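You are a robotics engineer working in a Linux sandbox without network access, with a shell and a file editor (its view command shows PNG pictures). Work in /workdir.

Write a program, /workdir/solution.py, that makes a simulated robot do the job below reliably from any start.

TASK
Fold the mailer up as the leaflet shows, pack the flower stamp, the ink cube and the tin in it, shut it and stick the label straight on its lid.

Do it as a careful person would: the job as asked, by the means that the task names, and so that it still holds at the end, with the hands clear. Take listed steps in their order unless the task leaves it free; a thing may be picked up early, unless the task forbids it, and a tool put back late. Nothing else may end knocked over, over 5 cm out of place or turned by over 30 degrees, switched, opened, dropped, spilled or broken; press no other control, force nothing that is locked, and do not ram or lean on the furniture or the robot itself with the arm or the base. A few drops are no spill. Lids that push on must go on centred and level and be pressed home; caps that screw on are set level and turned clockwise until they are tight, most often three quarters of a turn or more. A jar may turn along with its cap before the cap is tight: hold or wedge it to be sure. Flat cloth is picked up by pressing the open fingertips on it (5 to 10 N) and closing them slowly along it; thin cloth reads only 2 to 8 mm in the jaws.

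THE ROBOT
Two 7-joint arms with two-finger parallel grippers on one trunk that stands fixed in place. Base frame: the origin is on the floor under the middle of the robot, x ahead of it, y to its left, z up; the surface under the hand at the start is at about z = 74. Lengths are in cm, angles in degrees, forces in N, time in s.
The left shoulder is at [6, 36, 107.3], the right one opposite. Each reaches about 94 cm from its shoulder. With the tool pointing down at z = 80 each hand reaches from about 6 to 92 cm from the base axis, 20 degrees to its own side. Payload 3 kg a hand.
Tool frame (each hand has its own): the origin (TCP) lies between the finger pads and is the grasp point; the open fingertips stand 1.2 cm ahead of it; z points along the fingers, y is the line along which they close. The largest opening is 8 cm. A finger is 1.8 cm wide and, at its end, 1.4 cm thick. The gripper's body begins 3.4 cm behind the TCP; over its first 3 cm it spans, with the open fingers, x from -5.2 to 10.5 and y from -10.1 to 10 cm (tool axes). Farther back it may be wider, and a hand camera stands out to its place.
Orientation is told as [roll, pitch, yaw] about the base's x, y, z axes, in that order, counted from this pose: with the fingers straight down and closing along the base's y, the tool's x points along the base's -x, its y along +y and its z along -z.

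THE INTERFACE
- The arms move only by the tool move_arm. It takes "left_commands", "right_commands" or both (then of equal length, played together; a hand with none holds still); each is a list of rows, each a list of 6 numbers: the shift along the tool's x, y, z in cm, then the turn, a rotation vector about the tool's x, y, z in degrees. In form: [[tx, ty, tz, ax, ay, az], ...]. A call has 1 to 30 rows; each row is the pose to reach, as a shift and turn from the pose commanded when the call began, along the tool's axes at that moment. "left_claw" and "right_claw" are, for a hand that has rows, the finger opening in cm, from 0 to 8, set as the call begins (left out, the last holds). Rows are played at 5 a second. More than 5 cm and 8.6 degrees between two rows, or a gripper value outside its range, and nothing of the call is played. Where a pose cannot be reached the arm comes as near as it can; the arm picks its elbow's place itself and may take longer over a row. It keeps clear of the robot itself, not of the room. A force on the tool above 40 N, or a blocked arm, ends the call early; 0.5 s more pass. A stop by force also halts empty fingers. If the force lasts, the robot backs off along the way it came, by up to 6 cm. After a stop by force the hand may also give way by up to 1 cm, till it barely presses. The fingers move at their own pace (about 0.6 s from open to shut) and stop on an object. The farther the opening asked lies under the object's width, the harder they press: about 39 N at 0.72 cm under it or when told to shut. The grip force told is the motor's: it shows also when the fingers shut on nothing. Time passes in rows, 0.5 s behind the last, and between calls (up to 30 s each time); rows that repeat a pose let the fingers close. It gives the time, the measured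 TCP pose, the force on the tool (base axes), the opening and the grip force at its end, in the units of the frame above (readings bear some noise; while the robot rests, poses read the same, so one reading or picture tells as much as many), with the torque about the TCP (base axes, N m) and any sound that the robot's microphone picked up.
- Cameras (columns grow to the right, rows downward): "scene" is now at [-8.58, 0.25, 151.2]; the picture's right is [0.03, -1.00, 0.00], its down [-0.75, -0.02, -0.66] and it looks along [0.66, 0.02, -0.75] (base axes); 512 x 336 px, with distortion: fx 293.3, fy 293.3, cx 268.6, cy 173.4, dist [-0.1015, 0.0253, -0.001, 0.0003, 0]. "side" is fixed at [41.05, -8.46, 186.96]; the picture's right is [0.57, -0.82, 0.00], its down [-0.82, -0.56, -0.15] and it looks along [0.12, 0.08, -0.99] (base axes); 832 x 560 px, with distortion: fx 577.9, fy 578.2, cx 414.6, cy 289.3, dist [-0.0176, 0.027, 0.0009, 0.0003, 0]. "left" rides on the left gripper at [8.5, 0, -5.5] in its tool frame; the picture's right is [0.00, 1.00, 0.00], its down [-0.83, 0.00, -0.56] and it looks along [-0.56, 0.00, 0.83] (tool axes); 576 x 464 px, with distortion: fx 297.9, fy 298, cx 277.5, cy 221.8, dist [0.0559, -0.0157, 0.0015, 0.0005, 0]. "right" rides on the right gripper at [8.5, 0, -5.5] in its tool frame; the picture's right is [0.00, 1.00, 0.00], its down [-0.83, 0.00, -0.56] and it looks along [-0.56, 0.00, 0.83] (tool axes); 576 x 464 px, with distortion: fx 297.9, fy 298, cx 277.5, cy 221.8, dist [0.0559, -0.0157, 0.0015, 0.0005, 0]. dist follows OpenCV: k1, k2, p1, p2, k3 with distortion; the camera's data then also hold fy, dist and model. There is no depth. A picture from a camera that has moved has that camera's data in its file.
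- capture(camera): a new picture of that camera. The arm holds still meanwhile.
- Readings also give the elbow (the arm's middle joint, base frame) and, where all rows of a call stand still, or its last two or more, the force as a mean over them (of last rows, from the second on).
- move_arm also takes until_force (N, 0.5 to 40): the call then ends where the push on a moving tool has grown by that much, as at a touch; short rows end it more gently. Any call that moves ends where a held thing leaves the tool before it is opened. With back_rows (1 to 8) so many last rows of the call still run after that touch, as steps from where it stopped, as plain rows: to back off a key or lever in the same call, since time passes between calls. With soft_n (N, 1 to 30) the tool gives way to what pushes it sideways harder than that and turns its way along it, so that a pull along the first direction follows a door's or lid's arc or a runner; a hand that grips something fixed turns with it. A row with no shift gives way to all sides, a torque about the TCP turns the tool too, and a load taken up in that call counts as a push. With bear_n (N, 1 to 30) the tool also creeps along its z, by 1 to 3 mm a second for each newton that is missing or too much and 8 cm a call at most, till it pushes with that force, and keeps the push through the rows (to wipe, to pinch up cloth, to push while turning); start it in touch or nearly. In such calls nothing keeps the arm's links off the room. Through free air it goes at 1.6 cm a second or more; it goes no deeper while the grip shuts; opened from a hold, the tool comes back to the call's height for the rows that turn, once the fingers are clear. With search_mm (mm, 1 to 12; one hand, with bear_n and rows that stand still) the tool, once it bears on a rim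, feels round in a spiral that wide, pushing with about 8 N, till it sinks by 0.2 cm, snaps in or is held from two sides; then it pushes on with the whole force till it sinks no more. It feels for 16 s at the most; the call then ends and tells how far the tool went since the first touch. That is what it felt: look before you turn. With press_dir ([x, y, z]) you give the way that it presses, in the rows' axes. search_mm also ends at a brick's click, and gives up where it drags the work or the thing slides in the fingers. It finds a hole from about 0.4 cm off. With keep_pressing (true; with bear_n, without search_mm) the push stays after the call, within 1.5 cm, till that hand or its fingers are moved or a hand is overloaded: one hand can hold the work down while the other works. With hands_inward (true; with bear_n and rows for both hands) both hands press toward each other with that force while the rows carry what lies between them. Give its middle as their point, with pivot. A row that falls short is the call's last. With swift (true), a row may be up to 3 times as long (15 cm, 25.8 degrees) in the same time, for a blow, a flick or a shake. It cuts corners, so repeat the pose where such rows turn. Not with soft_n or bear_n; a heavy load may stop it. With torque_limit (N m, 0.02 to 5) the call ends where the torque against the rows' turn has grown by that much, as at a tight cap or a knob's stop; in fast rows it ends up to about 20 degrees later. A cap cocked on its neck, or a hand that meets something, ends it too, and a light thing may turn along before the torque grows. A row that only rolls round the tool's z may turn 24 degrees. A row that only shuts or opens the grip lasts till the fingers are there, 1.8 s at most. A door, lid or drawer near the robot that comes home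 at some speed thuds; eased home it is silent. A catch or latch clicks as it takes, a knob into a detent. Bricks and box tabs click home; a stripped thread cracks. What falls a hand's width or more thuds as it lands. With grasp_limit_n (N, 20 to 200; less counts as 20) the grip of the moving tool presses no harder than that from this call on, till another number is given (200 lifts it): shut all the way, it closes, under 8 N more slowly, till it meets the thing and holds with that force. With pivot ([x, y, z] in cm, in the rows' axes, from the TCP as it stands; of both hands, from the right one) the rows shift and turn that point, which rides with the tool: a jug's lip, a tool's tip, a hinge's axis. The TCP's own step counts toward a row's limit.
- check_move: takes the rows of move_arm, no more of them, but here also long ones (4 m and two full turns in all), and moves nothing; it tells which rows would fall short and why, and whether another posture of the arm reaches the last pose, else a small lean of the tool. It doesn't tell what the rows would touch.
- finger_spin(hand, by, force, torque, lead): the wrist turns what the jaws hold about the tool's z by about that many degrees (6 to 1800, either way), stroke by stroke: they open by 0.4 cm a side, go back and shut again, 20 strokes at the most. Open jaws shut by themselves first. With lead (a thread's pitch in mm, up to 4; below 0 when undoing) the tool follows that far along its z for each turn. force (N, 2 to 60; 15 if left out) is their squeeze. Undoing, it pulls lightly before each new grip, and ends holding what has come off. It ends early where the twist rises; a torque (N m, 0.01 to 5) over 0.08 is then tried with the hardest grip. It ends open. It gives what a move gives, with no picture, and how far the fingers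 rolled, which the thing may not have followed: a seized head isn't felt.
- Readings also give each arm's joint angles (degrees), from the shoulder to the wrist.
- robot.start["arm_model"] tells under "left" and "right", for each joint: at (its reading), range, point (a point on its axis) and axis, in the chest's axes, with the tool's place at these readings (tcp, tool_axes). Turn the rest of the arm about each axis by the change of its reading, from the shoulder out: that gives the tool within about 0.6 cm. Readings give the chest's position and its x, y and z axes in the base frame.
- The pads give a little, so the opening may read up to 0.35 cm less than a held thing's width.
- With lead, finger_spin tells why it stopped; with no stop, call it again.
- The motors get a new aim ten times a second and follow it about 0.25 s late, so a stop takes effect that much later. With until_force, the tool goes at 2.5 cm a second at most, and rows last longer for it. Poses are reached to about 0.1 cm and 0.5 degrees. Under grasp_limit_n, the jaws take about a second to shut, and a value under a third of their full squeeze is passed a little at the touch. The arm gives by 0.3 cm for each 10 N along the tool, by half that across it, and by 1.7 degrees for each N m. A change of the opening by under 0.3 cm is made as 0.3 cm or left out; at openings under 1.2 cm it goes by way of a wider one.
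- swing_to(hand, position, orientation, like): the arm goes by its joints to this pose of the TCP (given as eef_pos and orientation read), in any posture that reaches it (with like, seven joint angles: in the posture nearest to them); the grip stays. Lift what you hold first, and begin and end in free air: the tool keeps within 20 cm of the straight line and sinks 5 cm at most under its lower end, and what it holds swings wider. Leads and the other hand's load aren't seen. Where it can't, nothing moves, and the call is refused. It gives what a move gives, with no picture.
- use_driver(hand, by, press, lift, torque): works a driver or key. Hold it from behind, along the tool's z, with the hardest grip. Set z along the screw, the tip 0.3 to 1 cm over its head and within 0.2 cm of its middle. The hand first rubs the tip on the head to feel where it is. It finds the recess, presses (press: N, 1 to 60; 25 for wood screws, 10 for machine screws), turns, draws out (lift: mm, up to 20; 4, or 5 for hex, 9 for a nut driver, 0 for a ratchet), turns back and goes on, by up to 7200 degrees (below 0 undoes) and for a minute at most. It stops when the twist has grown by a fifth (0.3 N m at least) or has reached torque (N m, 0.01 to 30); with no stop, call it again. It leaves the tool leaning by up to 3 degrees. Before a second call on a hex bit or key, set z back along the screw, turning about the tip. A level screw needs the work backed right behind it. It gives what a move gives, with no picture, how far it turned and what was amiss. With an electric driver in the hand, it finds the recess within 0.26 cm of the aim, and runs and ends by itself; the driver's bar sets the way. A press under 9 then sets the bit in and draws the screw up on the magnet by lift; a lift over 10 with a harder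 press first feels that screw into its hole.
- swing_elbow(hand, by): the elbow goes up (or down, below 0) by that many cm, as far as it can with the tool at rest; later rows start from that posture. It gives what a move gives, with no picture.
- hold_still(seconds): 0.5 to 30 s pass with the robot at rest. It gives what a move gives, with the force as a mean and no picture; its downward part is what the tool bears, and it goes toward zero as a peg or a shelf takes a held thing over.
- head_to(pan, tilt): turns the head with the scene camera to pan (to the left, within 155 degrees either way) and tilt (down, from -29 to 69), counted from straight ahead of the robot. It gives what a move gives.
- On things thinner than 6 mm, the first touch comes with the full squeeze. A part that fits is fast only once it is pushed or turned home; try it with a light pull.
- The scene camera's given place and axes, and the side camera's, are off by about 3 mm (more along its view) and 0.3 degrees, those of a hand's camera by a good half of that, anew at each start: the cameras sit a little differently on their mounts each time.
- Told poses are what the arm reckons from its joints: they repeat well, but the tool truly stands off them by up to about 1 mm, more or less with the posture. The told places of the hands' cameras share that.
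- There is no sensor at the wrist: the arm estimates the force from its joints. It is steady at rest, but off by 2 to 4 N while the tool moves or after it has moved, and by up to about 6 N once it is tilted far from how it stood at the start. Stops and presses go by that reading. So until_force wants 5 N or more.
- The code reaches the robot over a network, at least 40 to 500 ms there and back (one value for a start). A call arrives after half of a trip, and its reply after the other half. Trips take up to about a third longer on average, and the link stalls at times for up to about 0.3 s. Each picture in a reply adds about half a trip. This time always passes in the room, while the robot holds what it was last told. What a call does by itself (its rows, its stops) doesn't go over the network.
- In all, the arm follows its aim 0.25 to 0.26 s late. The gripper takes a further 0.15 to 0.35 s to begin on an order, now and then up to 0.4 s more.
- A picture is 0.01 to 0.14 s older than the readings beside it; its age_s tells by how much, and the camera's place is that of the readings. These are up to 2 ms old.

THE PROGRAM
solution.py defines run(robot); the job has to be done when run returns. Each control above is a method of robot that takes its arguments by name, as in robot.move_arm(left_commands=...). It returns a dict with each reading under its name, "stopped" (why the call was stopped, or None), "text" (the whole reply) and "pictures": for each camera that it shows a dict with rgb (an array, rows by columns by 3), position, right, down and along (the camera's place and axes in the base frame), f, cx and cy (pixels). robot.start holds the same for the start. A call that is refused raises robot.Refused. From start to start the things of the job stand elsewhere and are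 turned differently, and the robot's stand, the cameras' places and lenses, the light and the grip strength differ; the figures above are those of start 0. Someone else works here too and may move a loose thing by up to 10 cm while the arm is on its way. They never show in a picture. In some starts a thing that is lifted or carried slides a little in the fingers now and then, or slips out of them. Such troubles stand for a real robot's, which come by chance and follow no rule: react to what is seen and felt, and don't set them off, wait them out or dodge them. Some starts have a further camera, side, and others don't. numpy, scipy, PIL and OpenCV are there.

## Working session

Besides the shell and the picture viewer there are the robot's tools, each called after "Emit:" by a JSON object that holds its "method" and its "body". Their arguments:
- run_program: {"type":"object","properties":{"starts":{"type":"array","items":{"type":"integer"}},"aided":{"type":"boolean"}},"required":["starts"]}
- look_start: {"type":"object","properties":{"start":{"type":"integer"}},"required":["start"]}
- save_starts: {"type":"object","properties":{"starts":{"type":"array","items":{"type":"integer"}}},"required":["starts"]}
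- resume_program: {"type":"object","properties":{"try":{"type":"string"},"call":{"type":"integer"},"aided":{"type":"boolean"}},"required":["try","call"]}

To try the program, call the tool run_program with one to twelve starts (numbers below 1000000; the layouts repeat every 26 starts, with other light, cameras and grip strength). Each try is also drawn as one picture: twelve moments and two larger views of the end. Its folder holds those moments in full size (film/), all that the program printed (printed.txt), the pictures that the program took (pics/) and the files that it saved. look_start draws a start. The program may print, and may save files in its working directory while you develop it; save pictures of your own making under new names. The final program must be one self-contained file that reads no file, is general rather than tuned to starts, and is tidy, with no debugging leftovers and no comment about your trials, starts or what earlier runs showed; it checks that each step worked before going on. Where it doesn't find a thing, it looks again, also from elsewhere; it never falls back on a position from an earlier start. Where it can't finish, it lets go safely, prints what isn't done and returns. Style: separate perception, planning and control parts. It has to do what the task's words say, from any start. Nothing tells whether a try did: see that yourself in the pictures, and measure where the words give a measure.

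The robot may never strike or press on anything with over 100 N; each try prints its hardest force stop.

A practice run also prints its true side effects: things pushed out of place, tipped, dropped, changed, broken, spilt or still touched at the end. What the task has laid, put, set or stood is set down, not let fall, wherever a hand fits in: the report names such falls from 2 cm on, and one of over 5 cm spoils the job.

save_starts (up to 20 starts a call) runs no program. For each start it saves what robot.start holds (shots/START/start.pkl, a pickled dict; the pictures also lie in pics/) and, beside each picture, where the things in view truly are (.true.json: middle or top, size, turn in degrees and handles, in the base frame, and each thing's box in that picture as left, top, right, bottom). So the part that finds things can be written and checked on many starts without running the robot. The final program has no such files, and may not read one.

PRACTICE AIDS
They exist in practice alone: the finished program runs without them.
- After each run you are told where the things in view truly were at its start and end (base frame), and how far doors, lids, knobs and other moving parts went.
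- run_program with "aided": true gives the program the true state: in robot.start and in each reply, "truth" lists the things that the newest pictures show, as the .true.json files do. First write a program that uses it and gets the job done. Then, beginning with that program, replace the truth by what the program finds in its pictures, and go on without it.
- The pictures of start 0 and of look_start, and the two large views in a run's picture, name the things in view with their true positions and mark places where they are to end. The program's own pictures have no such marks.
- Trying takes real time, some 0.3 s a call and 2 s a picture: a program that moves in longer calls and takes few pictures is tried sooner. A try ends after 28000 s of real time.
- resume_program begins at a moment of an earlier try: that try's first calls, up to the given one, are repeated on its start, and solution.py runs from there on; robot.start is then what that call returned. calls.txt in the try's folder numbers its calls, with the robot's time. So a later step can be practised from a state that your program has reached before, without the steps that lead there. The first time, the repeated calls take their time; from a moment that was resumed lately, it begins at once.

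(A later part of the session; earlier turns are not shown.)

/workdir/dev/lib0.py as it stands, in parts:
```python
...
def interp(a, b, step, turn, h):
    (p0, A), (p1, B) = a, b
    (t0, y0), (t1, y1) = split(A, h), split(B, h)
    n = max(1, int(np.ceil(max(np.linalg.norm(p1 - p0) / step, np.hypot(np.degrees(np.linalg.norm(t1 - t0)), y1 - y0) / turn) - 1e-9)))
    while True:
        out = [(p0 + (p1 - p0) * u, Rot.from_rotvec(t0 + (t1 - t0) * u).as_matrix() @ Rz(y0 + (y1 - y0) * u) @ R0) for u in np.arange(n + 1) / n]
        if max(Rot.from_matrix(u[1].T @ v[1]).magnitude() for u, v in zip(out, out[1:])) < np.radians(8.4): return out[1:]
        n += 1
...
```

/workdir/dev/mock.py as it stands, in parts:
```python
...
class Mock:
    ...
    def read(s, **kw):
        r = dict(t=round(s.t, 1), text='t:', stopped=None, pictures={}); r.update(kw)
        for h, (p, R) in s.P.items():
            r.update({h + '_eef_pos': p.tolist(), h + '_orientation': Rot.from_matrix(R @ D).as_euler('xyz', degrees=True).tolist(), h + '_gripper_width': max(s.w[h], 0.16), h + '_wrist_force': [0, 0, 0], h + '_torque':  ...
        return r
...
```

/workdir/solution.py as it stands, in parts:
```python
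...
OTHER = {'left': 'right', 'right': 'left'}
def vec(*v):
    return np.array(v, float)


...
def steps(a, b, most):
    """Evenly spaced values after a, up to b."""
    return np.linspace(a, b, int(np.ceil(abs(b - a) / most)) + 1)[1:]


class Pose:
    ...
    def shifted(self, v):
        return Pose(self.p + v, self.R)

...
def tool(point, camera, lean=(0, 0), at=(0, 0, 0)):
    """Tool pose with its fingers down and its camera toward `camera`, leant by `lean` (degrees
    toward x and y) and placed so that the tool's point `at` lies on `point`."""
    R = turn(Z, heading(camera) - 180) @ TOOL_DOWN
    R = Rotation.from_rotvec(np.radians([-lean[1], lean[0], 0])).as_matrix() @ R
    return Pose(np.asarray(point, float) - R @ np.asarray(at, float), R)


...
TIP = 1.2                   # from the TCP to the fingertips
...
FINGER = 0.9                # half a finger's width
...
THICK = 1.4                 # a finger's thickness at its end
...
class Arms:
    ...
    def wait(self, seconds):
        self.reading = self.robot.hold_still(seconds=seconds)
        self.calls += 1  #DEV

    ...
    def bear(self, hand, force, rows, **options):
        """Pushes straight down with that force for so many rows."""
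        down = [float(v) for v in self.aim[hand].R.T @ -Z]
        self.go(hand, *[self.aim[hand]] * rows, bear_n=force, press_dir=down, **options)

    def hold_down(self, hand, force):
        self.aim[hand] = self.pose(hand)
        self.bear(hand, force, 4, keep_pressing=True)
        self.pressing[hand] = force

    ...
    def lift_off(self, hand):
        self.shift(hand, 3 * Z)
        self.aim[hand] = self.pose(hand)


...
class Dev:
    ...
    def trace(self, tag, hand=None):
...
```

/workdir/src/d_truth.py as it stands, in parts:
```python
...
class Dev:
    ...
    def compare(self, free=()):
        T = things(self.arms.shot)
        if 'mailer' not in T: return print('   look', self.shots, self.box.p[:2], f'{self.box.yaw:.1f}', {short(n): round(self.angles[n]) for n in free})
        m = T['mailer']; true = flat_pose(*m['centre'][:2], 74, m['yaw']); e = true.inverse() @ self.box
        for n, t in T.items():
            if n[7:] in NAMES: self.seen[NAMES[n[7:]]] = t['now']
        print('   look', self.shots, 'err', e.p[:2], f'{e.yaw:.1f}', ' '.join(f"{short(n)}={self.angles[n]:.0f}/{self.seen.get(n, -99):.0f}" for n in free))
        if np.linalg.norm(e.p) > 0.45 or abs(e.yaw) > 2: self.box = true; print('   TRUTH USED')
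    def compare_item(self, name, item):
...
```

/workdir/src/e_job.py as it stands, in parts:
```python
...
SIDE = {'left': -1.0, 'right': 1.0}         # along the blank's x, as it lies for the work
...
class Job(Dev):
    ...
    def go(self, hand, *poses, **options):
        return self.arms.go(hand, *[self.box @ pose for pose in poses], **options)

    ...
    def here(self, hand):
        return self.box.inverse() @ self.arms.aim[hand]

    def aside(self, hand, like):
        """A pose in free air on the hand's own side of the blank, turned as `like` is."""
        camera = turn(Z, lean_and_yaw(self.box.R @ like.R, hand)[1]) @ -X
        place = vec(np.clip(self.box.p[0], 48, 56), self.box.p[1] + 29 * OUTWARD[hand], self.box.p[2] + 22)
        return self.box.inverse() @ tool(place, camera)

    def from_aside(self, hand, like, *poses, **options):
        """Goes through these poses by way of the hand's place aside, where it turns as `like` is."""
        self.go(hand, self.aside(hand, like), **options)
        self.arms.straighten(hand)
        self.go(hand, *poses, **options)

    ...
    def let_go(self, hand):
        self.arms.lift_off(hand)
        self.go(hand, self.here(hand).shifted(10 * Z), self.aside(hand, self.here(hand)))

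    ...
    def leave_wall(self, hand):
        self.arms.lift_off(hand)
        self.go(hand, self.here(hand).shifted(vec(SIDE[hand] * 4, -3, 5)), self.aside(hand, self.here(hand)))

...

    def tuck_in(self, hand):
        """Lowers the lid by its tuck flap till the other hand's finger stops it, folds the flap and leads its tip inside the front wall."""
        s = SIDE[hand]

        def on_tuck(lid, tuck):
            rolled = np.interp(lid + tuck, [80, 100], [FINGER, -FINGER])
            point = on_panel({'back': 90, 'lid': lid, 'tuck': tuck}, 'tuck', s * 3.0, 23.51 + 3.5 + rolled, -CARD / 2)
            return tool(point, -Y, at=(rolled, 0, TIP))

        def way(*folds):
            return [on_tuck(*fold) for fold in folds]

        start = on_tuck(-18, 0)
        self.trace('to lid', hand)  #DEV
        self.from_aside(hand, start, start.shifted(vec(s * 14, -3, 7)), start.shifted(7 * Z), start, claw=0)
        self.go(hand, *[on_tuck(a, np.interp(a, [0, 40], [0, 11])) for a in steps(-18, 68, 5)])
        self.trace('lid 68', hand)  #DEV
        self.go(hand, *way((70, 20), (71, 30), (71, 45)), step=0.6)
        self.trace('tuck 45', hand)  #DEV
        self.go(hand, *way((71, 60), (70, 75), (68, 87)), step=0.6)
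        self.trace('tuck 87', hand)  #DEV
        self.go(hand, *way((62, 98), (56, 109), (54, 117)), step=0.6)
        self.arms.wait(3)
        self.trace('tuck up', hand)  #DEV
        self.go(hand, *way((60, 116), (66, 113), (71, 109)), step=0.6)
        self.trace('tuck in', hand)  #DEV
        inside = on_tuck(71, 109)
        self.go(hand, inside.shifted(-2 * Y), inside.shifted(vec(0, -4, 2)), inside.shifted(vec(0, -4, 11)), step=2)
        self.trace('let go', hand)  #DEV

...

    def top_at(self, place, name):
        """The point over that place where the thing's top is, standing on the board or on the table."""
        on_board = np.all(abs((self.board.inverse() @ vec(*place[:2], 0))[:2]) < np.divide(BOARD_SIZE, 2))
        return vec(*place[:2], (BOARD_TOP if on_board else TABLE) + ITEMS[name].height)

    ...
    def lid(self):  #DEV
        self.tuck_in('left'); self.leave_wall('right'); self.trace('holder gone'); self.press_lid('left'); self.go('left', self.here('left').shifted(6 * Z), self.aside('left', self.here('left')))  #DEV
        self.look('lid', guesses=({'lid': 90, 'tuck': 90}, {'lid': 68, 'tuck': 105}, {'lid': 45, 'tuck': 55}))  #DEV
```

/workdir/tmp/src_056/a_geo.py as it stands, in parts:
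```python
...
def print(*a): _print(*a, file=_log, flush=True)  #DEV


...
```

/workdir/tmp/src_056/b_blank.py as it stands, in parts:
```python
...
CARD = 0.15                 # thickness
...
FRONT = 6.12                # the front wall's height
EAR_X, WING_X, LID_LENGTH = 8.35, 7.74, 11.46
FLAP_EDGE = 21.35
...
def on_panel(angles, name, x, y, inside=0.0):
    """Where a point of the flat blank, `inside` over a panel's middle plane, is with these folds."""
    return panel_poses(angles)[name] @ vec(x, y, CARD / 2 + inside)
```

```bash
cd /workdir; python3 - <<'E'
s=open('src/e_job.py').read()
a=s.index('    def tuck_in(self, hand):'); b=s.index('    def top_at(self')
s=s[:a]+'''    def on_tuck(self, hand, lid, tuck, lean, along, across):
        """Shut jaws on the tuck flap, `along` from its crease. The fingertips touch it `across` ahead of their middle."""
        s = SIDE[hand]
        point = on_panel({'back': 90, 'lid': lid, 'tuck': tuck}, 'tuck', s * 2.5, 23.51 + along, -CARD / 2)
        return tool(point, s * X, (0, -lean), at=(0, -s * across, TIP))

    def crease_tuck(self, hand):
        """Tilts the lid till the tuck flap's edge lies under the fingertips, and folds the flap by pushing that edge toward the hinge."""
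        start = self.on_tuck(hand, -15, 0, 0, TUCK - 1, -THICK)
        self.trace('to lid', hand)  #DEV
        self.from_aside(hand, start, start.shifted(vec(SIDE[hand] * 14, -3, 5)), start.shifted(5 * Z), start, claw=0)
        self.go(hand, *[self.on_tuck(hand, lid, max(lid / 5, 0), 0, TUCK - 1, -THICK) for lid in steps(-15, 27, 6)])
        self.trace('lid 27', hand)  #DEV
        self.go(hand, self.on_tuck(hand, 24, 4, 0, TUCK, -0.5), step=0.3)
        self.trace('on edge', hand)  #DEV
        for fold in ((22, 13, 6), (17, 28, 12), (12, 45, 15), (9, 62, 15), (8, 80, 15), (8, 97, 15)):  #DEV
            self.go(hand, self.on_tuck(hand, *fold, TUCK, -0.5), step=0.5, swing=3)
            self.trace(f'{fold}', hand)  #DEV

    def tuck_in(self, hand):
        """Lowers the lid by its tuck flap, and leads the flap's tip inside the front wall."""
        def way(*folds):
            return [self.on_tuck(hand, *fold, TUCK - 1.9, THICK) for fold in folds]

        self.go(hand, *way((10, 100, 15), (15, 108, 13), (22, 113, 10)), step=0.6)
        self.arms.wait(3)
        self.trace('tuck 113', hand)  #DEV
        self.go(hand, *way(*[(lid, 114, np.interp(lid, [22, 50], [10, 0])) for lid in steps(22, 56, 5)]), step=1)
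        self.trace('lid 56', hand)  #DEV
        self.go(hand, *way((62, 114, 0), (66, 112, 0), (69, 110, 0)), step=0.6)
        self.arms.wait(3)
        self.trace('tuck in', hand)  #DEV
        inside = self.here(hand)
        self.go(hand, inside.shifted(-1.5 * Y), step=0.5)
        self.go(hand, inside.shifted(vec(0, -3, 2)), inside.shifted(vec(0, -3, 9)), step=2)
        self.trace('let go', hand)  #DEV

    def press_lid(self, hand):
        s = SIDE[hand]

        def on_lid(lid):
            return tool(on_panel({'back': 90, 'lid': lid}, 'lid', 0, 22.0, -CARD / 2), s * X, at=(0, s * THICK, TIP))

        self.go(hand, on_lid(55).shifted(3 * Z), *[on_lid(a) for a in steps(55, 85, 3)])
        self.trace('lid 85', hand)  #DEV
        self.arms.bear(hand, 15, 10)
        self.trace('pressed', hand)  #DEV
        self.arms.lift_off(hand)
        self.arms.wait(5)
        self.trace('shut', hand)  #DEV

'''+s[b:]
s=s.replace("        self.tuck_in('left'); self.leave_wall","        self.crease_tuck('left'); self.tuck_in('left'); self.leave_wall")
open('src/e_job.py','w').write(s)
s=open('src/b_blank.py').read()
s=s.replace("EAR_X, WING_X, LID_LENGTH = 8.35, 7.74, 11.46","TUCK = 5.76                 # the tuck flap's length\nEAR_X, WING_X = 8.35, 7.74")
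open('src/b_blank.py','w').write(s)
E
grep -n LID_LENGTH src/*.py dev/*.py; ./build '<058_start0:298' lid put_label; python3 -c "import ast;ast.parse(open('solution.py').read())"
```

```text
(no output)
```

Emit:
{"method": "resume_program", "body": {"try": "058_start0", "call": 298, "aided": true}}

```text
start 0: the program ran to its end; ended at 875 s after 67 calls; force stops 0; side effects: none; picture: runs/060_start0/film.png
truly, at the start (base frame, cm): mailer middle [57.5, -1.6, 74.1], turned -125.0 degrees; flower stamp middle [47.2, 45.4, 75.8], turned 29.0 degrees; mailer inside top [57.8, -1.8, 74.2], turned -125.0 degrees; ink cube middle [50.6, 37.9, 75.8], turned 19.0 degrees; tin middle [54.1, 30.3, 75.7], turned 25.0 degrees; label middle [63.3, -33.8, 81.5], turned -69.0 degrees; mailer right outer wall middle [50.8, -11.2, 74.1], turned to -0.0 degrees (shut 90.0, open 0.0); mailer right back ear middle [58.5, -15.6, 74.1], turned to 0.0 degrees (shut 90.0, open 0.0); mailer right wall top middle [48.9, -13.9, 74.1], turned to 0.0 degrees (shut 90.0, open 0.0); mailer right inner wall middle [47.1, -16.6, 74.1], turned to 0.0 degrees (shut 90.0, open 0.0); mailer back wall middle [64.9, -6.7, 74.1], turned to -0.0 degrees (shut 90.0, open 0.0); mailer right front ear middle [44.0, -5.6, 74.1], turned to -0.0 degrees (shut 90.0, open 0.0); mailer right lid wing middle [66.5, -20.1, 74.1], turned to 0.0 degrees (shut 90.0, open 0.0); project board middle [50.6, 37.9, 74.4], turned 25.0 degrees; mailer front wall middle [50.2, 3.5, 74.1], turned to 0.0 degrees (shut 90.0, open 0.0); mailer lid middle [72.1, -11.7, 74.1], turned to 0.0 degrees (shut 90.0, open 0.0)
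truly, at the end (base frame, cm): mailer middle [47.2, 2.9, 74.1], turned -93.0 degrees; flower stamp middle [44.7, 0.7, 75.1], turned 91.0 degrees; mailer inside top [47.6, 2.9, 74.2], turned -93.0 degrees; ink cube middle [44.6, 6.4, 75.1], turned 87.0 degrees; tin middle [48.6, 2.9, 75.0], turned 61.0 degrees; label middle [48.6, 0.8, 83.2], turned -93.0 degrees; mailer lid middle [48.1, 2.9, 83.4], turned to 56.3 degrees (shut 90.0, open 0.0); mailer tuck flap middle [40.7, 3.3, 85.4], turned to 54.1 degrees (shut 90.0, open 0.0); mailer right lid wing middle [46.3, -4.5, 81.5], turned to 95.9 degrees (shut 90.0, open 0.0); mailer right wall top middle [46.8, -5.4, 80.3], turned to 89.2 degrees (shut 90.0, open 0.0); mailer left lid wing middle [47.2, 10.4, 81.5], turned to 97.8 degrees (shut 90.0, open 0.0); mailer back wall middle [53.0, 2.6, 77.2], turned to 91.2 degrees (shut 90.0, open 0.0); mailer left wall top middle [47.7, 11.3, 80.3], turned to 95.7 degrees (shut 90.0, open 0.0); mailer right outer wall middle [46.7, -5.6, 77.2], turned to 89.6 degrees (shut 90.0, open 0.0); mailer front wall middle [41.4, 3.3, 77.2], turned to 90.9 degrees (shut 90.0, open 0.0); mailer left inner wall middle [47.7, 11.0, 77.2], turned to 83.7 degrees (shut 90.0, open 0.0)
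truly, parts that move: mailer right outer wall turns from 90 (shut) to 0 (open) degrees: -0 at the start, -0 to 90 on the way, 89.6 at the end; mailer right back ear turns from 90 (shut) to 0 (open) degrees: 0 at the start, 0 to 0 on the way, 0 at the end; mailer right wall top turns from 90 (shut) to 0 (open) degrees: 0 at the start, 0 to 89.7 on the way, 89.2 at the end; mailer right inner wall turns from 90 (shut) to 0 (open) degrees: 0 at the start, 0 to 0 on the way, 0 at the end; mailer back wall turns from 90 (shut) to 0 (open) degrees: -0 at the start, -0 to 91.2 on the way, 91.2 at the end; mailer right front ear turns from 90 (shut) to 0 (open) degrees: -0 at the start, -0 to -0 on the way, -0 at the end; mailer right lid wing turns from 90 (shut) to 0 (open) degrees: 0 at the start, 0 to 107.5 on the way, 95.9 at the end; mailer front wall turns from 90 (shut) to 0 (open) degrees: 0 at the start, 0 to 91.2 on the way, 90.9 at the end
```

```bash
cd /workdir; sed -E 's/ (Ro|Rt|Ri|Rfe|Rbe|Lfe|Lbe|Lo|F)=(89|90|91)//g' runs/060_start0/log.txt | cut -c1-260
```

```text
== !job.restore(298, {'box': [45. call 0
== lid call 298
723 to lid: (45.8,4.3,0.1 -90 0) B=89 lid=2 Lt=96 Li=83 Lw=98 Rw=96 | l p=[-29.09   1.92  22.17] F=[0.1 1.1 0.9] w=0.0 H=22 q=[ 19 -12 -15 150  -5  41   7]
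732 lid 27: (45.8,4.3,0.1 -90 0) B=91 lid=26 tuck=4 Lt=96 Li=83 Lw=98 Rw=96 | l p=[-2.44 -0.49 21.56] F=[-0.2  0.8  1.2] w=0.0 H=21 q=[ 45   0  -8 137   0  42 -53]
734 on edge: (45.8,4.3,0.1 -90 0) B=91 lid=24 tuck=3 Lt=96 Li=83 Lw=98 Rw=96 | l p=[-2.42 -0.96 22.93] F=[0.8 0.4 1.5] w=0.0 H=21 q=[ 45  -1  -8 137   0  44 -52]
736 (22, 13, 6): (45.8,4.3,0.1 -90 0) B=91 lid=25 tuck=4 Lt=96 Li=83 Lw=98 Rw=96 | l p=[-2.45 -1.37 22.82] F=[ 0.1 -0.1  3.3] w=0.0 H=21 q=[ 45  -4  -7 141  -6  38 -47]
737 (17, 28, 12): (45.8,4.3,0.1 -90 0) B=89 lid=26 tuck=10 Lt=96 Li=83 Lw=98 Rw=96 | l p=[-2.42 -1.41 22.68] F=[-0.9 -4.   6.9] w=0.0 H=21 q=[ 45  -5  -6 144 -14  32 -40]
738 (12, 45, 15): (45.8,4.3,0.1 -90 0) B=87 lid=20 tuck=39 Lt=96 Li=83 Lw=98 Rw=96 | l p=[-2.44 -1.27 21.96] F=[ 1.2 -2.   3.6] w=0.0 H=22 q=[ 44  -4  -6 145 -20  28 -35]
740 (9, 62, 15): (45.8,4.3,0.1 -90 0) B=88 lid=15 tuck=59 Lt=96 Li=83 Lw=98 Rw=96 | l p=[-2.43 -1.28 20.72] F=[ 0.3 -1.   4.5] w=0.0 H=22 q=[ 43  -2  -6 146 -21  26 -34]
742 (8, 80, 15): (45.8,4.3,0.1 -90 0) B=88 lid=14 tuck=78 Lt=96 Li=83 Lw=98 Rw=96 | l p=[-2.45 -1.36 19.11] F=[ 0.6 -0.6  1.5] w=0.0 H=21 q=[ 43   0  -6 146 -22  24 -32]
743 (8, 97, 15): (45.8,4.3,0.1 -90 0) B=88 lid=14 tuck=97 Lt=96 Li=83 Lw=98 Rw=96 | l p=[-2.43 -1.22 17.4 ] F=[-0.7 -0.1  4.6] w=0.0 H=21 q=[ 43   1  -6 146 -24  21 -30]
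750 tuck 113: (45.8,4.3,0.1 -90 0) B=89 lid=27 tuck=114 Lt=96 Li=83 Lw=98 Rw=96 | l p=[-2.43 -2.89 15.11] F=[-0.4 -2.5  3.9] w=0.0 H=22 q=[ 42   3  -4 147 -16  21 -37]
752 lid 56: (45.8,4.2,0.1 -90 0) lid=55 tuck=111 Lt=96 Li=83 Lw=98 Rw=100 | l p=[-2.46 -5.87 10.01] F=[-0.6 -1.8  4. ] w=0.0 H=20 q=[ 46  10  -5 146   1  22 -50]
758 tuck in: (46.1,4.1,0.1 -92 0) lid=71 tuck=100 Lt=96 Li=83 Lw=98 Rw=105 | l p=[-2.51 -6.56  7.62] F=[ 0.8 -5.9  4. ] w=0.0 H=20 q=[ 46  13  -4 147   2  18 -50]
761 let go: (46.1,4.1,0.1 -92 0) B=89 lid=68 tuck=102 Lt=96 Li=83 Lw=98 Rw=107 | l p=[-2.51 -9.46 16.61] F=[0.6 1.4 0.8] w=0.0 H=21 q=[ 47  -3  -3 151   0  32 -45]
   off r c316 [ 0.   -0.03 -0.77] 0.5 [ 146  -49 -106  150   46  -23 -102]
767 holder gone: (46.1,4.1,0.1 -92 0) lid=40 tuck=66 Lt=96 Li=83 Lw=98 Rw=96
770 lid 85: (51.4,3.1,0.1 -92 0) lid=77 tuck=68 Lt=96 Li=83 Lw=98 Rw=96 | l p=[ 0.01 -2.65  8.24] F=[ 0.1 -0.1  1.7] w=0.0 q=[ 44  17  -3 138   2  23 -51]
773 pressed: (51.4,3.1,0.1 -92 0) lid=86 tuck=75 Lt=96 Li=83 Lw=98 Rw=96 | l p=[ 0.01 -2.66  5.16] F=[ 0.  -0.7 -0.4] w=0.0 q=[ 43  22  -2 138   2  19 -51]
780 shut: (52.0,2.9,0.1 -93 0) lid=70 tuck=74 Lt=96 Li=83 Lw=98 Rw=96 | l p=[ 0.01 -2.65  8.14] F=[-0.   0.3 -0.8] w=0.0 q=[ 43  17  -2 138   1  23 -51]
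   mismatch [0.35, 0.35, 0.35, 0.38, 0.38, 0.37]
   look 1 err [ 0.03 -0.18] 0.6 lid=57/51
== put_label call 323
   see 2 label (array([-0.  , -0.15]), np.float64(-0.5)) 
   swung 796.4 None [12.7, -0.4, -10.9, 141.1, 126.8, 18.2, -50.1]
796 swung:lab[36.2 13.   7.5]/0/23 None  | r p=[38.52  7.85 22.43] F=[-1.1  0.8  2.8] w=2.6 q=[ 12   0 -10 141 126  18 -50]
800 at label:lab[36.2 13.   7.7]/0/23 None  | r p=[37.71  9.72  9.25] F=[ 2.1 -2.1  1.5] w=2.6 q=[ 12  21 -12 135 144  32 -67]
   snap 3 lab1
803 pinched:lab[36.1 13.2  8.3]/0/23 None  | r p=[37.66  9.74  9.27] F=[-0.5 -0.9  2.9] w=0.02 q=[ 11  21 -12 135 143  32 -67]
806 half peeled:lab[35.6 14.2  9.7]/32/23 None  | r p=[37.04 11.04 11.89] F=[-2.5 -4.   0.6] w=0.02 q=[ 12  18 -11 133 140  28 -63]
810 peeled:lab[35.4 14.8 19.4]/42/23 None  | r p=[36.68 12.03 22.09] F=[-0.7 -1.6  1.9] w=0.02 q=[ 12   6  -8 133 125  17 -47]
   snap 4 lab4
   swung 817.8 None [44.7, 11.9, -2.8, 128.7, -94.2, 33.2, -143.2]
820 over lid:lab[ 2.   4.5 11.2]/43/-1 None  | r p=[ 2.    1.38 14.06] F=[ 0.3 -1.4  4.4] w=0.02 q=[  47   21   -5  126 -103   32 -131]
822 3.5:lab[2.  1.2 8.6]/26/-1 None  | r p=[ 2.   -2.49 10.57] F=[-1.  -1.7  3.3] w=0.02 q=[  50   23   -4  129 -106   36 -123]
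825 laid:lab[2.1 0.5 7.4]/1/-1 None  | r p=[ 2.05 -3.42  8.55] F=[1.1 0.5 4.6] w=0.02 q=[  50   25   -3  129 -108   37 -120]
   snap 5 lab8
837 pinned:lab[2.  0.3 7.4]/4/-1 None  | l p=[1.8  1.52 8.1 ] F=[-0.4  0.3  7.5] w=0.0 q=[  40   35   -9  106   26   56 -167]
838 opened:lab[2.  0.2 7.4]/15/-1 None  | r p=[ 2.01 -3.52  8.99] F=[ 0.2 -1.5  3.1] w=1.22 H=8 q=[  50   24   -3  129 -107   37 -121]
841 drawn:lab[2.  0.1 6.7]/6/-1 None  | r p=[ 2.03 -7.06  8.95] F=[-1.  -0.   0.7] w=1.22 H=7 q=[  52   22   -1  133 -106   40 -119]
   snap 6 lab10
856 dabbed:lab[2.  0.1 6.6]/2/0 None  | l p=[2.01 2.72 7.76] F=[-0.3 -1.6  9.5] w=2.0 q=[ 68  36 -32 114  31  37  12]
864 dabbed:lab[ 2.1 -1.7  6.5]/1/-1 None  | l p=[ 2.03 -0.03  7.77] F=[ 0.3 -3.6  8.8] w=2.0 q=[ 70  33 -31 119  30  35  14]
871 dabbed:lab[ 2.2 -3.8  6.5]/1/-1 None  | l p=[ 2.04 -2.72  7.77] F=[-2.3 -3.5 10.2] w=2.0 q=[ 72  30 -31 124  29  32  16]
873 stuck:lab[ 2.2 -3.1  9.2]/32/-1 None  | l p=[ 2.04 -2.71 18.42] F=[-0.9  1.2 -0.4] w=2.0 q=[ 78  16 -39 125  15  42  25]
   snap 7 lab11
   snap 8 lab12
== end call 365
```

```bash
cd /workdir; python3 - <<'E'
s=open('src/e_job.py').read()
a=s.index("        self.go(hand, *way((62, 114, 0), (66, 112, 0), (69, 110, 0)), step=0.6)"); b=s.index('    def top_at(self')
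s=s[:a]+'''        self.go(hand, *way((62, 115, 0), (67, 113, 0)), step=0.6)
        self.trace('tuck in', hand)  #DEV

    def press_lid(self, hand):
        """Moves the hand that held the side wall onto the lid and presses it home, while the other hand lets go of the tuck flap."""
        arms, s, other = self.arms, SIDE[hand], OTHER[hand]

        def on_lid(lid):
            point = on_panel({'back': 90, 'lid': lid}, 'lid', s * 6.6, 20.0, -CARD / 2)
            return tool(point, s * X, (s * 33, 0), at=(FINGER, s * THICK, TIP))

        off = self.here(hand).shifted(vec(s * 2.5, 0, 1.5))
        self.go(hand, self.here(hand).shifted(vec(s * 0.3, 0, 0.9)), off, step=1)
        self.trace('holder off', hand)  #DEV
        self.go(hand, off.shifted(vec(0, 2, 4)), on_lid(66).shifted(2.5 * Z), on_lid(66), on_lid(70), step=2)
        self.trace('on lid', hand)  #DEV
        tucking = self.here(other)
        self.go(other, tucking.shifted(-1.5 * Y), tucking.shifted(vec(-s * 2, -3, 0.5)), step=0.7)
        self.trace('tuck free', other)  #DEV
        self.go(hand, *[on_lid(lid) for lid in steps(70, 86, 2)])
        self.trace('lid 86', hand)  #DEV
        arms.bear(hand, 12, 10)
        self.trace('pressed', hand)  #DEV
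        arms.hold_down(hand, 12)
        self.go(other, self.here(other).shifted(vec(-s * 6, 0, 6)), self.aside(other, tucking))
        self.trace('held', hand)  #DEV
        self.let_go(hand)
        self.trace('shut', hand)  #DEV

'''+s[b:]
s=s.replace("self.leave_wall('right'); self.trace('holder gone'); self.press_lid('left'); self.go('left', self.here('left').shifted(6 * Z), self.aside('left', self.here('left')))  #DEV","self.press_lid('right')  #DEV")
s=s.replace("""        for fold in ((22, 13, 6), (17, 28, 12), (12, 45, 15), (9, 62, 15), (8, 80, 15), (8, 97, 15)):  #DEV
            self.go(hand, self.on_tuck(hand, *fold, TUCK, -0.5), step=0.5, swing=3)
            self.trace(f'{fold}', hand)  #DEV
""","""        folds = (22, 13, 6), (17, 28, 12), (12, 45, 15), (9, 62, 15), (8, 80, 15), (8, 97, 15)
        self.go(hand, *[self.on_tuck(hand, *fold, TUCK, -0.5) for fold in folds], step=0.5, swing=3)
        self.trace('creased', hand)  #DEV
""")
s=s.replace("'tuck', s * 2.5, 23.51 + along","'tuck', s * 3.0, 23.51 + along")
open('src/e_job.py','w').write(s)
E
./build '<058_start0:298' lid put_label; python3 -c "import ast;ast.parse(open('solution.py').read())"
cat > L2 <<'E'
#!/bin/bash
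# L2 run start [from-pattern]
sed -n "/${3:-==}/,\$p" runs/$1_start$2/log.txt | sed -E 's/ (Ro|Rt|Ri|Rfe|Rbe|Lfe|Lbe|Lo|Lt|Li|F|B)=(89|90|91)//g' | cut -c1-${W:-200}
E
chmod +x L2
```

```text
(no output)
```

Emit:
{"method": "resume_program", "body": {"try": "058_start0", "call": 298, "aided": true}}

```text
start 0: the program ran to its end; ended at 865 s after 62 calls; force stops 0; side effects: none; picture: runs/061_start0/film.png
truly, at the start (base frame, cm): mailer middle [57.5, -1.6, 74.1], turned -125.0 degrees; flower stamp middle [47.2, 45.4, 75.8], turned 29.0 degrees; mailer inside top [57.8, -1.8, 74.2], turned -125.0 degrees; ink cube middle [50.6, 37.9, 75.8], turned 19.0 degrees; tin middle [54.1, 30.3, 75.7], turned 25.0 degrees; label middle [63.3, -33.8, 81.5], turned -69.0 degrees; mailer right outer wall middle [50.8, -11.2, 74.1], turned to -0.0 degrees (shut 90.0, open 0.0); mailer right back ear middle [58.5, -15.6, 74.1], turned to 0.0 degrees (shut 90.0, open 0.0); mailer right wall top middle [48.9, -13.9, 74.1], turned to 0.0 degrees (shut 90.0, open 0.0); mailer right inner wall middle [47.1, -16.6, 74.1], turned to 0.0 degrees (shut 90.0, open 0.0); mailer back wall middle [64.9, -6.7, 74.1], turned to -0.0 degrees (shut 90.0, open 0.0); mailer right front ear middle [44.0, -5.6, 74.1], turned to -0.0 degrees (shut 90.0, open 0.0); mailer right lid wing middle [66.5, -20.1, 74.1], turned to 0.0 degrees (shut 90.0, open 0.0); project board middle [50.6, 37.9, 74.4], turned 25.0 degrees; mailer front wall middle [50.2, 3.5, 74.1], turned to 0.0 degrees (shut 90.0, open 0.0); mailer lid middle [72.1, -11.7, 74.1], turned to 0.0 degrees (shut 90.0, open 0.0)
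truly, at the end (base frame, cm): mailer middle [46.7, 3.6, 74.1], turned -97.0 degrees; flower stamp middle [44.4, 1.4, 75.1], turned 84.0 degrees; mailer inside top [47.1, 3.5, 74.2], turned -97.0 degrees; ink cube middle [45.1, 6.8, 75.1], turned 83.0 degrees; tin middle [48.6, 3.3, 75.0], turned 58.0 degrees; label middle [46.6, 1.6, 80.2], turned -97.0 degrees; mailer lid middle [46.7, 3.6, 80.1], turned to 91.5 degrees (shut 90.0, open 0.0); mailer right wall top middle [45.7, -4.7, 80.3], turned to 89.3 degrees (shut 90.0, open 0.0); mailer front wall middle [40.8, 4.3, 77.2], turned to 89.5 degrees (shut 90.0, open 0.0); mailer tuck flap middle [41.0, 4.3, 77.1], turned to 88.1 degrees (shut 90.0, open 0.0); mailer right lid wing middle [45.7, -3.9, 77.8], turned to 95.9 degrees (shut 90.0, open 0.0); mailer left wall top middle [47.7, 11.9, 80.3], turned to 95.8 degrees (shut 90.0, open 0.0); mailer right inner wall middle [45.7, -4.4, 77.3], turned to 90.0 degrees (shut 90.0, open 0.0); mailer right outer wall middle [45.6, -5.0, 77.2], turned to 89.6 degrees (shut 90.0, open 0.0); mailer back wall middle [52.4, 2.9, 77.2], turned to 90.6 degrees (shut 90.0, open 0.0); mailer left lid wing middle [47.5, 11.0, 77.8], turned to 97.9 degrees (shut 90.0, open 0.0)
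truly, parts that move: mailer right outer wall turns from 90 (shut) to 0 (open) degrees: -0 at the start, -0 to 90 on the way, 89.6 at the end; mailer right back ear turns from 90 (shut) to 0 (open) degrees: 0 at the start, 0 to 0 on the way, 0 at the end; mailer right wall top turns from 90 (shut) to 0 (open) degrees: 0 at the start, 0 to 89.4 on the way, 89.3 at the end; mailer right inner wall turns from 90 (shut) to 0 (open) degrees: 0 at the start, 0 to 90 on the way, 90 at the end; mailer back wall turns from 90 (shut) to 0 (open) degrees: -0 at the start, -0 to 91.2 on the way, 90.6 at the end; mailer right front ear turns from 90 (shut) to 0 (open) degrees: -0 at the start, -0 to -0 on the way, -0 at the end; mailer right lid wing turns from 90 (shut) to 0 (open) degrees: 0 at the start, 0 to 109.5 on the way, 95.9 at the end; mailer front wall turns from 90 (shut) to 0 (open) degrees: 0 at the start, 0 to 89.6 on the way, 89.5 at the end
```

```bash
cd /workdir; ./L2 061 0 | grep -vE "snap|swung"
```

```text
== !job.restore(298, {'box': [45. call 0
== lid call 298
723 to lid: (45.8,4.3,0.1 -90 0) lid=2 Lt=96 Li=83 Lw=98 Rw=96 | l p=[-29.09   1.92  22.17] F=[0.1 1.1 0.9] w=0.0 H=22 q=[ 19 -12 -15 150  -5  41   7]
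732 lid 27: (45.8,4.3,0.1 -90 0) lid=26 tuck=4 Lt=96 Li=83 Lw=98 Rw=96 | l p=[-2.95 -0.51 21.58] F=[-0.8  1.1  1. ] w=0.0 H=22 q=[ 45   0  -9 137   0  42 -53]
734 on edge: (45.8,4.3,0.1 -90 0) lid=24 tuck=3 Lt=96 Li=83 Lw=98 Rw=96 | l p=[-2.95 -0.99 22.91] F=[0.7 0.6 1.6] w=0.0 H=21 q=[ 45  -2  -8 137   0  44 -53]
739 creased: (45.8,4.3,0.1 -90 0) B=88 lid=13 tuck=97 Lt=96 Li=83 Lw=98 Rw=96 | l p=[-2.96 -1.21 17.38] F=[ 0.8 -1.5  2.5] w=0.0 H=22 q=[ 42   1  -6 147 -24  21 -31]
745 tuck 113: (45.8,4.3,0.1 -90 0) lid=27 tuck=114 Lt=96 Li=83 Lw=98 Rw=96 | l p=[-2.95 -2.91 15.14] F=[-0.8 -2.2  3.8] w=0.0 H=22 q=[ 42   3  -4 147 -17  21 -36]
747 lid 56: (45.8,4.3,0.1 -90 0) lid=64 tuck=105 Lt=96 Li=83 Lw=98 Rw=102 | l p=[-2.96 -5.97 10.07] F=[ 2.6 -5.2  5.5] w=0.0 H=22 q=[ 46   9  -5 147   1  22 -50]
749 tuck in: (46.3,4.1,0.1 -93 0) lid=76 tuck=96 Lt=96 Li=83 Lw=98 Rw=110 | l p=[-2.98 -6.38  7.99] F=[ 1.4 -5.7  4.3] w=0.0 H=21 q=[ 46  13  -4 147   2  19 -51]
   off r c308 [-0.08  0.09 -0.75] 0.5 [ 142  -52 -107  152   43  -24 -104]
751 holder off: (46.8,3.7,0.1 -97 0) lid=70 tuck=101 Lt=96 Li=83 Lw=98 Rw=96 | r p=[10.79 -3.79  8.62] F=[-1.3 -0.8  1.9] w=0.0 q=[ 142  -52 -107  152   43  -24 -104]
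   off r c309 [-0.06  0.04 -0.77] 0.5 [ 161  -31 -123  141   38    3  -98]
754 on lid: (46.9,3.6,0.1 -97 0) lid=76 tuck=99 Lt=96 Li=83 Lw=98 Rw=96 | r p=[ 6.46 -0.26  9.79] F=[ 0.5 -0.4  3. ] w=0.0 q=[ 161  -31 -123  141   38    3  -98]
756 tuck free: (46.9,3.6,0.1 -97 0) lid=76 tuck=99 Lt=96 Li=83 Lw=98 Rw=96 | l p=[-5.03 -9.21  8.4 ] F=[-0.5  1.1 -0.4] w=0.0 q=[ 46   8  -4 154   2  17 -50]
   off r c311 [-0.07  0.05 -0.67] 0.5 [ 162  -35 -124  141   37    0  -99]
759 lid 86: (46.8,3.6,0.1 -97 0) lid=91 tuck=89 Lt=96 Li=83 Lw=98 Rw=96 | r p=[ 6.44 -0.75  7.73] F=[ 1.9 -0.9  2. ] w=0.0 q=[ 162  -35 -124  141   37    0  -99]
762 pressed: (46.8,3.6,0.1 -97 0) lid=92 tuck=88 Lt=96 Li=83 Lw=98 Rw=96 | r p=[ 6.44 -0.7   7.68] F=[ 2.3 -2.2 12.2] w=0.0 q=[ 162  -36 -124  141   37    0  -99]
766 held: (46.8,3.6,0.1 -97 0) lid=92 tuck=88 Lt=96 Li=83 Lw=98 Rw=96 | r p=[ 6.45 -0.7   7.67] F=[ 2.9 -2.3 12.2] w=0.0 q=[ 162  -36 -124  141   37    0  -99]
770 shut: (46.7,3.5,0.1 -97 0) lid=91 Lt=96 Li=83 Lw=98 Rw=96 | r p=[28.85  2.12 22.07] F=[ 1.  -0.9  0.2] w=0.0 q=[ 126   26 -110  146   33   48  -98]
   mismatch [0.28, 0.29, 0.29, 0.28, 0.29, 0.28]
   look 1 err [0.06 0.01] -0.3 lid=90/91
== put_label call 317
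   see 2 label (array([-0.  , -0.15]), np.float64(-0.5)) 
785 at label:lab[34.8 21.2  7.7]/0/28 None  | r p=[36.6  18.07  9.2 ] F=[-1.6 -2.7  2.9] w=2.6 q=[  2  20  -2 134 144  29 -71]
788 pinched:lab[34.7 21.4  8.3]/0/28 None  | r p=[36.61 18.16  9.27] F=[-1.6 -0.2  6. ] w=0.02 q=[  2  20  -2 134 144  30 -71]
790 half peeled:lab[34.2 22.2  9.6]/31/28 None  | r p=[35.95 19.28 11.86] F=[-1.2 -2.5  1.4] w=0.02 q=[  2  18  -1 132 142  26 -67]
795 peeled:lab[33.9 22.9 19.2]/43/28 None  | r p=[35.45 20.31 22.02] F=[-2.5 -2.5  0.7] w=0.02 q=[  2   6   1 132 126  15 -48]
804 over lid:lab[ 1.9  4.5 11.3]/43/0 None  | r p=[ 2.    1.32 14.15] F=[-1.2 -2.1  1.4] w=0.02 q=[  43   17    5  131  -96   42 -130]
806 3.5:lab[1.9 1.2 8.4]/30/0 None  | r p=[ 2.   -2.51 10.65] F=[-2.  -1.8  2. ] w=0.02 q=[  46   20    7  133  -97   45 -123]
809 laid:lab[1.8 0.4 7.3]/3/0 None  | r p=[ 1.98 -3.53  8.43] F=[-0.1 -0.1  1.4] w=0.02 q=[  47   23    7  133  -99   47 -120]
   elbow l [  41  -14  -37  149  -13   42 -172] [  41  -14  -37  149  -13   42 -172] [-0.03 -0.06 -0.08]
822 pinned:lab[1.9 0.4 7.3]/7/0 None  | l p=[1.81 1.52 7.87] F=[ 0.1 -2.1  8.1] w=0.0 q=[  55   31  -20  115   33   54 -175]
824 opened:lab[1.8 0.3 7.2]/15/0 None  | r p=[ 1.96 -3.51  8.9 ] F=[-1.6 -2.6  0.2] w=1.22 H=9 q=[  47   22    7  133  -98   47 -121]
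827 drawn:lab[1.8 0.1 6.4]/3/0 None  | r p=[ 2.02 -7.02  8.9 ] F=[-0.  -1.2  3.5] w=1.22 H=8 q=[  49   21    9  136  -95   49 -119]
843 dabbed:lab[1.8 0.1 6.2]/2/0 None  | l p=[2.04 2.73 7.61] F=[-0.8 -3.9  9.9] w=2.0 q=[ 65  28 -25 125  23  30  15]
852 dabbed:lab[1.8 0.1 6.2]/2/0 None  | l p=[2.03 0.07 7.49] F=[-2.1 -2.2  9.8] w=2.02 q=[ 67  26 -24 129  22  28  17]
861 dabbed:lab[1.8 0.1 6.2]/2/0 None  | l p=[ 1.97 -2.67  7.41] F=[-0.7 -1.2  8.7] w=2.02 q=[ 68  23 -23 134  21  25  19]
864 stuck:lab[1.8 0.1 6.2]/2/0 None  | l p=[ 2.03 -2.67 18.05] F=[ 0.7 -0.  -0.3] w=2.0 q=[ 73   7 -31 135   6  38  30]
== end call 360
```

```bash
cd /workdir; python3 - <<'E'
s=open('src/e_job.py').read()
s=s.replace("self.on_tuck(hand, 24, 4, 0, TUCK, -0.5), step=0.3)","self.on_tuck(hand, 24, 4, 8, TUCK, -0.2), step=0.3, swing=2)")
s=s.replace("""        folds = (22, 13, 6), (17, 28, 12), (12, 45, 15), (9, 62, 15), (8, 80, 15), (8, 97, 15)
        self.go(hand, *[self.on_tuck(hand, *fold, TUCK, -0.5) for fold in folds], step=0.5, swing=3)
""","""        folds = (22, 13, 13), (17, 28, 18), (12, 45, 20), (9, 62, 20), (8, 80, 20), (9, 100, 20)
        self.go(hand, *[self.on_tuck(hand, *fold, TUCK, -0.2) for fold in folds], step=0.5, swing=3)
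""")
s=s.replace("""            return [self.on_tuck(hand, *fold, TUCK - 1.9, THICK) for fold in folds]

        self.go(hand, *way((10, 100, 15), (15, 108, 13), (22, 113, 10)), step=0.6)
""","""            return [self.on_tuck(hand, *fold, 20, TUCK - 1.7, THICK) for fold in folds]

        self.go(hand, *way((15, 108), (22, 113)), step=0.6)
""")
s=s.replace("way(*[(lid, 114, np.interp(lid, [22, 50], [10, 0])) for lid in steps(22, 56, 5)])","way(*[(lid, 114) for lid in steps(22, 56, 5)])")
s=s.replace("way((62, 115, 0), (67, 113, 0))","way((61, 114), (66, 112))")
s=s.replace("vec(s * 0.3, 0, 0.9)), off","vec(s * 0.3, 0, 1.1)), off").replace("vec(s * 2.5, 0, 1.5))","vec(s * 2.5, 0, 1.7))")
s=s.replace("return tool(point, s * X, (s * 33, 0), at=(FINGER, s * THICK, TIP))","return tool(point, s * X, (s * 28, 0), at=(FINGER, s * THICK, TIP))")
s=s.replace("'tuck', s * 3.0, 23.51 + along","'tuck', s * 3.3, 23.51 + along")
open('src/e_job.py','w').write(s)
s=open('src/d_truth.py').read()
s=s.replace("self.box = true; print('   TRUTH USED')","print('   BAD LOOK')")
open('src/d_truth.py','w').write(s)
E
./build all; cat dev/runmock.py | head -60; time (OMP_NUM_THREADS=1 LIM=0.75 python3 dev/runmock.py | grep -vE "swung|elbow" | cut -c1-220 | head -80)
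```

```text
import sys, os; sys.path.insert(0, '/workdir/dev'); os.chdir('/workdir/tmp')
from mock import Mock
from multiprocessing import Pool
def one(n):
    g = {}; exec(open('/workdir/solution.py').read().replace("open('log.txt', 'w')", "__import__('sys').stdout"), g)
    m = Mock(n); g['run'](m); return f"{n} ({m.T['mailer']['yaw']:.0f}) t={m.t:.0f} " + m.summary(float(os.environ.get('LIM', 2)))
if __name__ == '__main__':
    for r in Pool(2).imap(one, [int(a) for a in sys.argv[1:]] or range(26)): print(r)
0 (-125) t=779 
1 (-19) t=780 to pinch:r.feeder 0.1; pinched:r.feeder -0.3; pinched low:r.feeder 0.1; pressed:l.j4 0.3
2 (-80) t=777 
3 (-177) t=799 placed:l.board 0.5; away:l.board 0.7
5 (-13) t=799 
6 (-91) t=796 pressed:l.j4 0.0
7 (-105) t=811 pressed:l.j4 0.2
8 (-72) t=803 free:l.board 0.7
9 (-64) t=817 pressed:l.reach -0.2; pressed:l.j4 0.0
10 (-77) t=783 
11 (-127) t=830 placed:l.board 0.5
12 (138) t=803 edge beyond 0.05 floor 0.08:arms 0.7; 36:arms -0.5; 64:arms 0.1; behind:arms -2.3; front over:arms -0.8; pressed:l.j4 0.2
13 (-105) t=793 to front:l.j4 0.0; pressed:r.reach -47.9; pressed:arms -3.8; opened:arms -3.3; opened:r.reach -36.1; pressed:r.j2 0.0; to flower stamp:r.reach -17.5; to flower stamp:r.j4 0.0; hover:r.reach -15.5; hover:r
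14 (-59) t=808 
15 (-69) t=779 
16 (-102) t=839 to front:l.j4 0.0; away:r.feeder -1.2; pressed:l.reach -1.8; pressed:l.j4 0.0; released:r.feeder -0.1; drawn:l.j5 0.2
17 (-147) t=786 
18 (-96) t=837 pressed:l.reach 0.6; pressed:l.j4 0.0
19 (-81) t=836 away:l.board 0.3; away:r.feeder 0.3; at back ear:l.board 0.5; front righted:l.board 0.1; 64:l.board 0.4; free:l.board -0.0
20 (-26) t=808 
21 (-116) t=809 
22 (-118) t=804 
23 (-90) t=831 away:l.board 0.3; at back ear:l.board 0.4; free:l.board 0.5; pressed:l.reach -3.8; pressed:l.j4 0.0
24 (-32) t=828 to front:r.feeder 0.3; 64:r.feeder 0.4; front over:r.feeder 0.2; back righted:arms 0.7; front righted:l.board 0.7; free:l.board 0.4
25 (-84) t=775 
real	3m5.845s
user	6m6.355s
sys	0m1.754s
```

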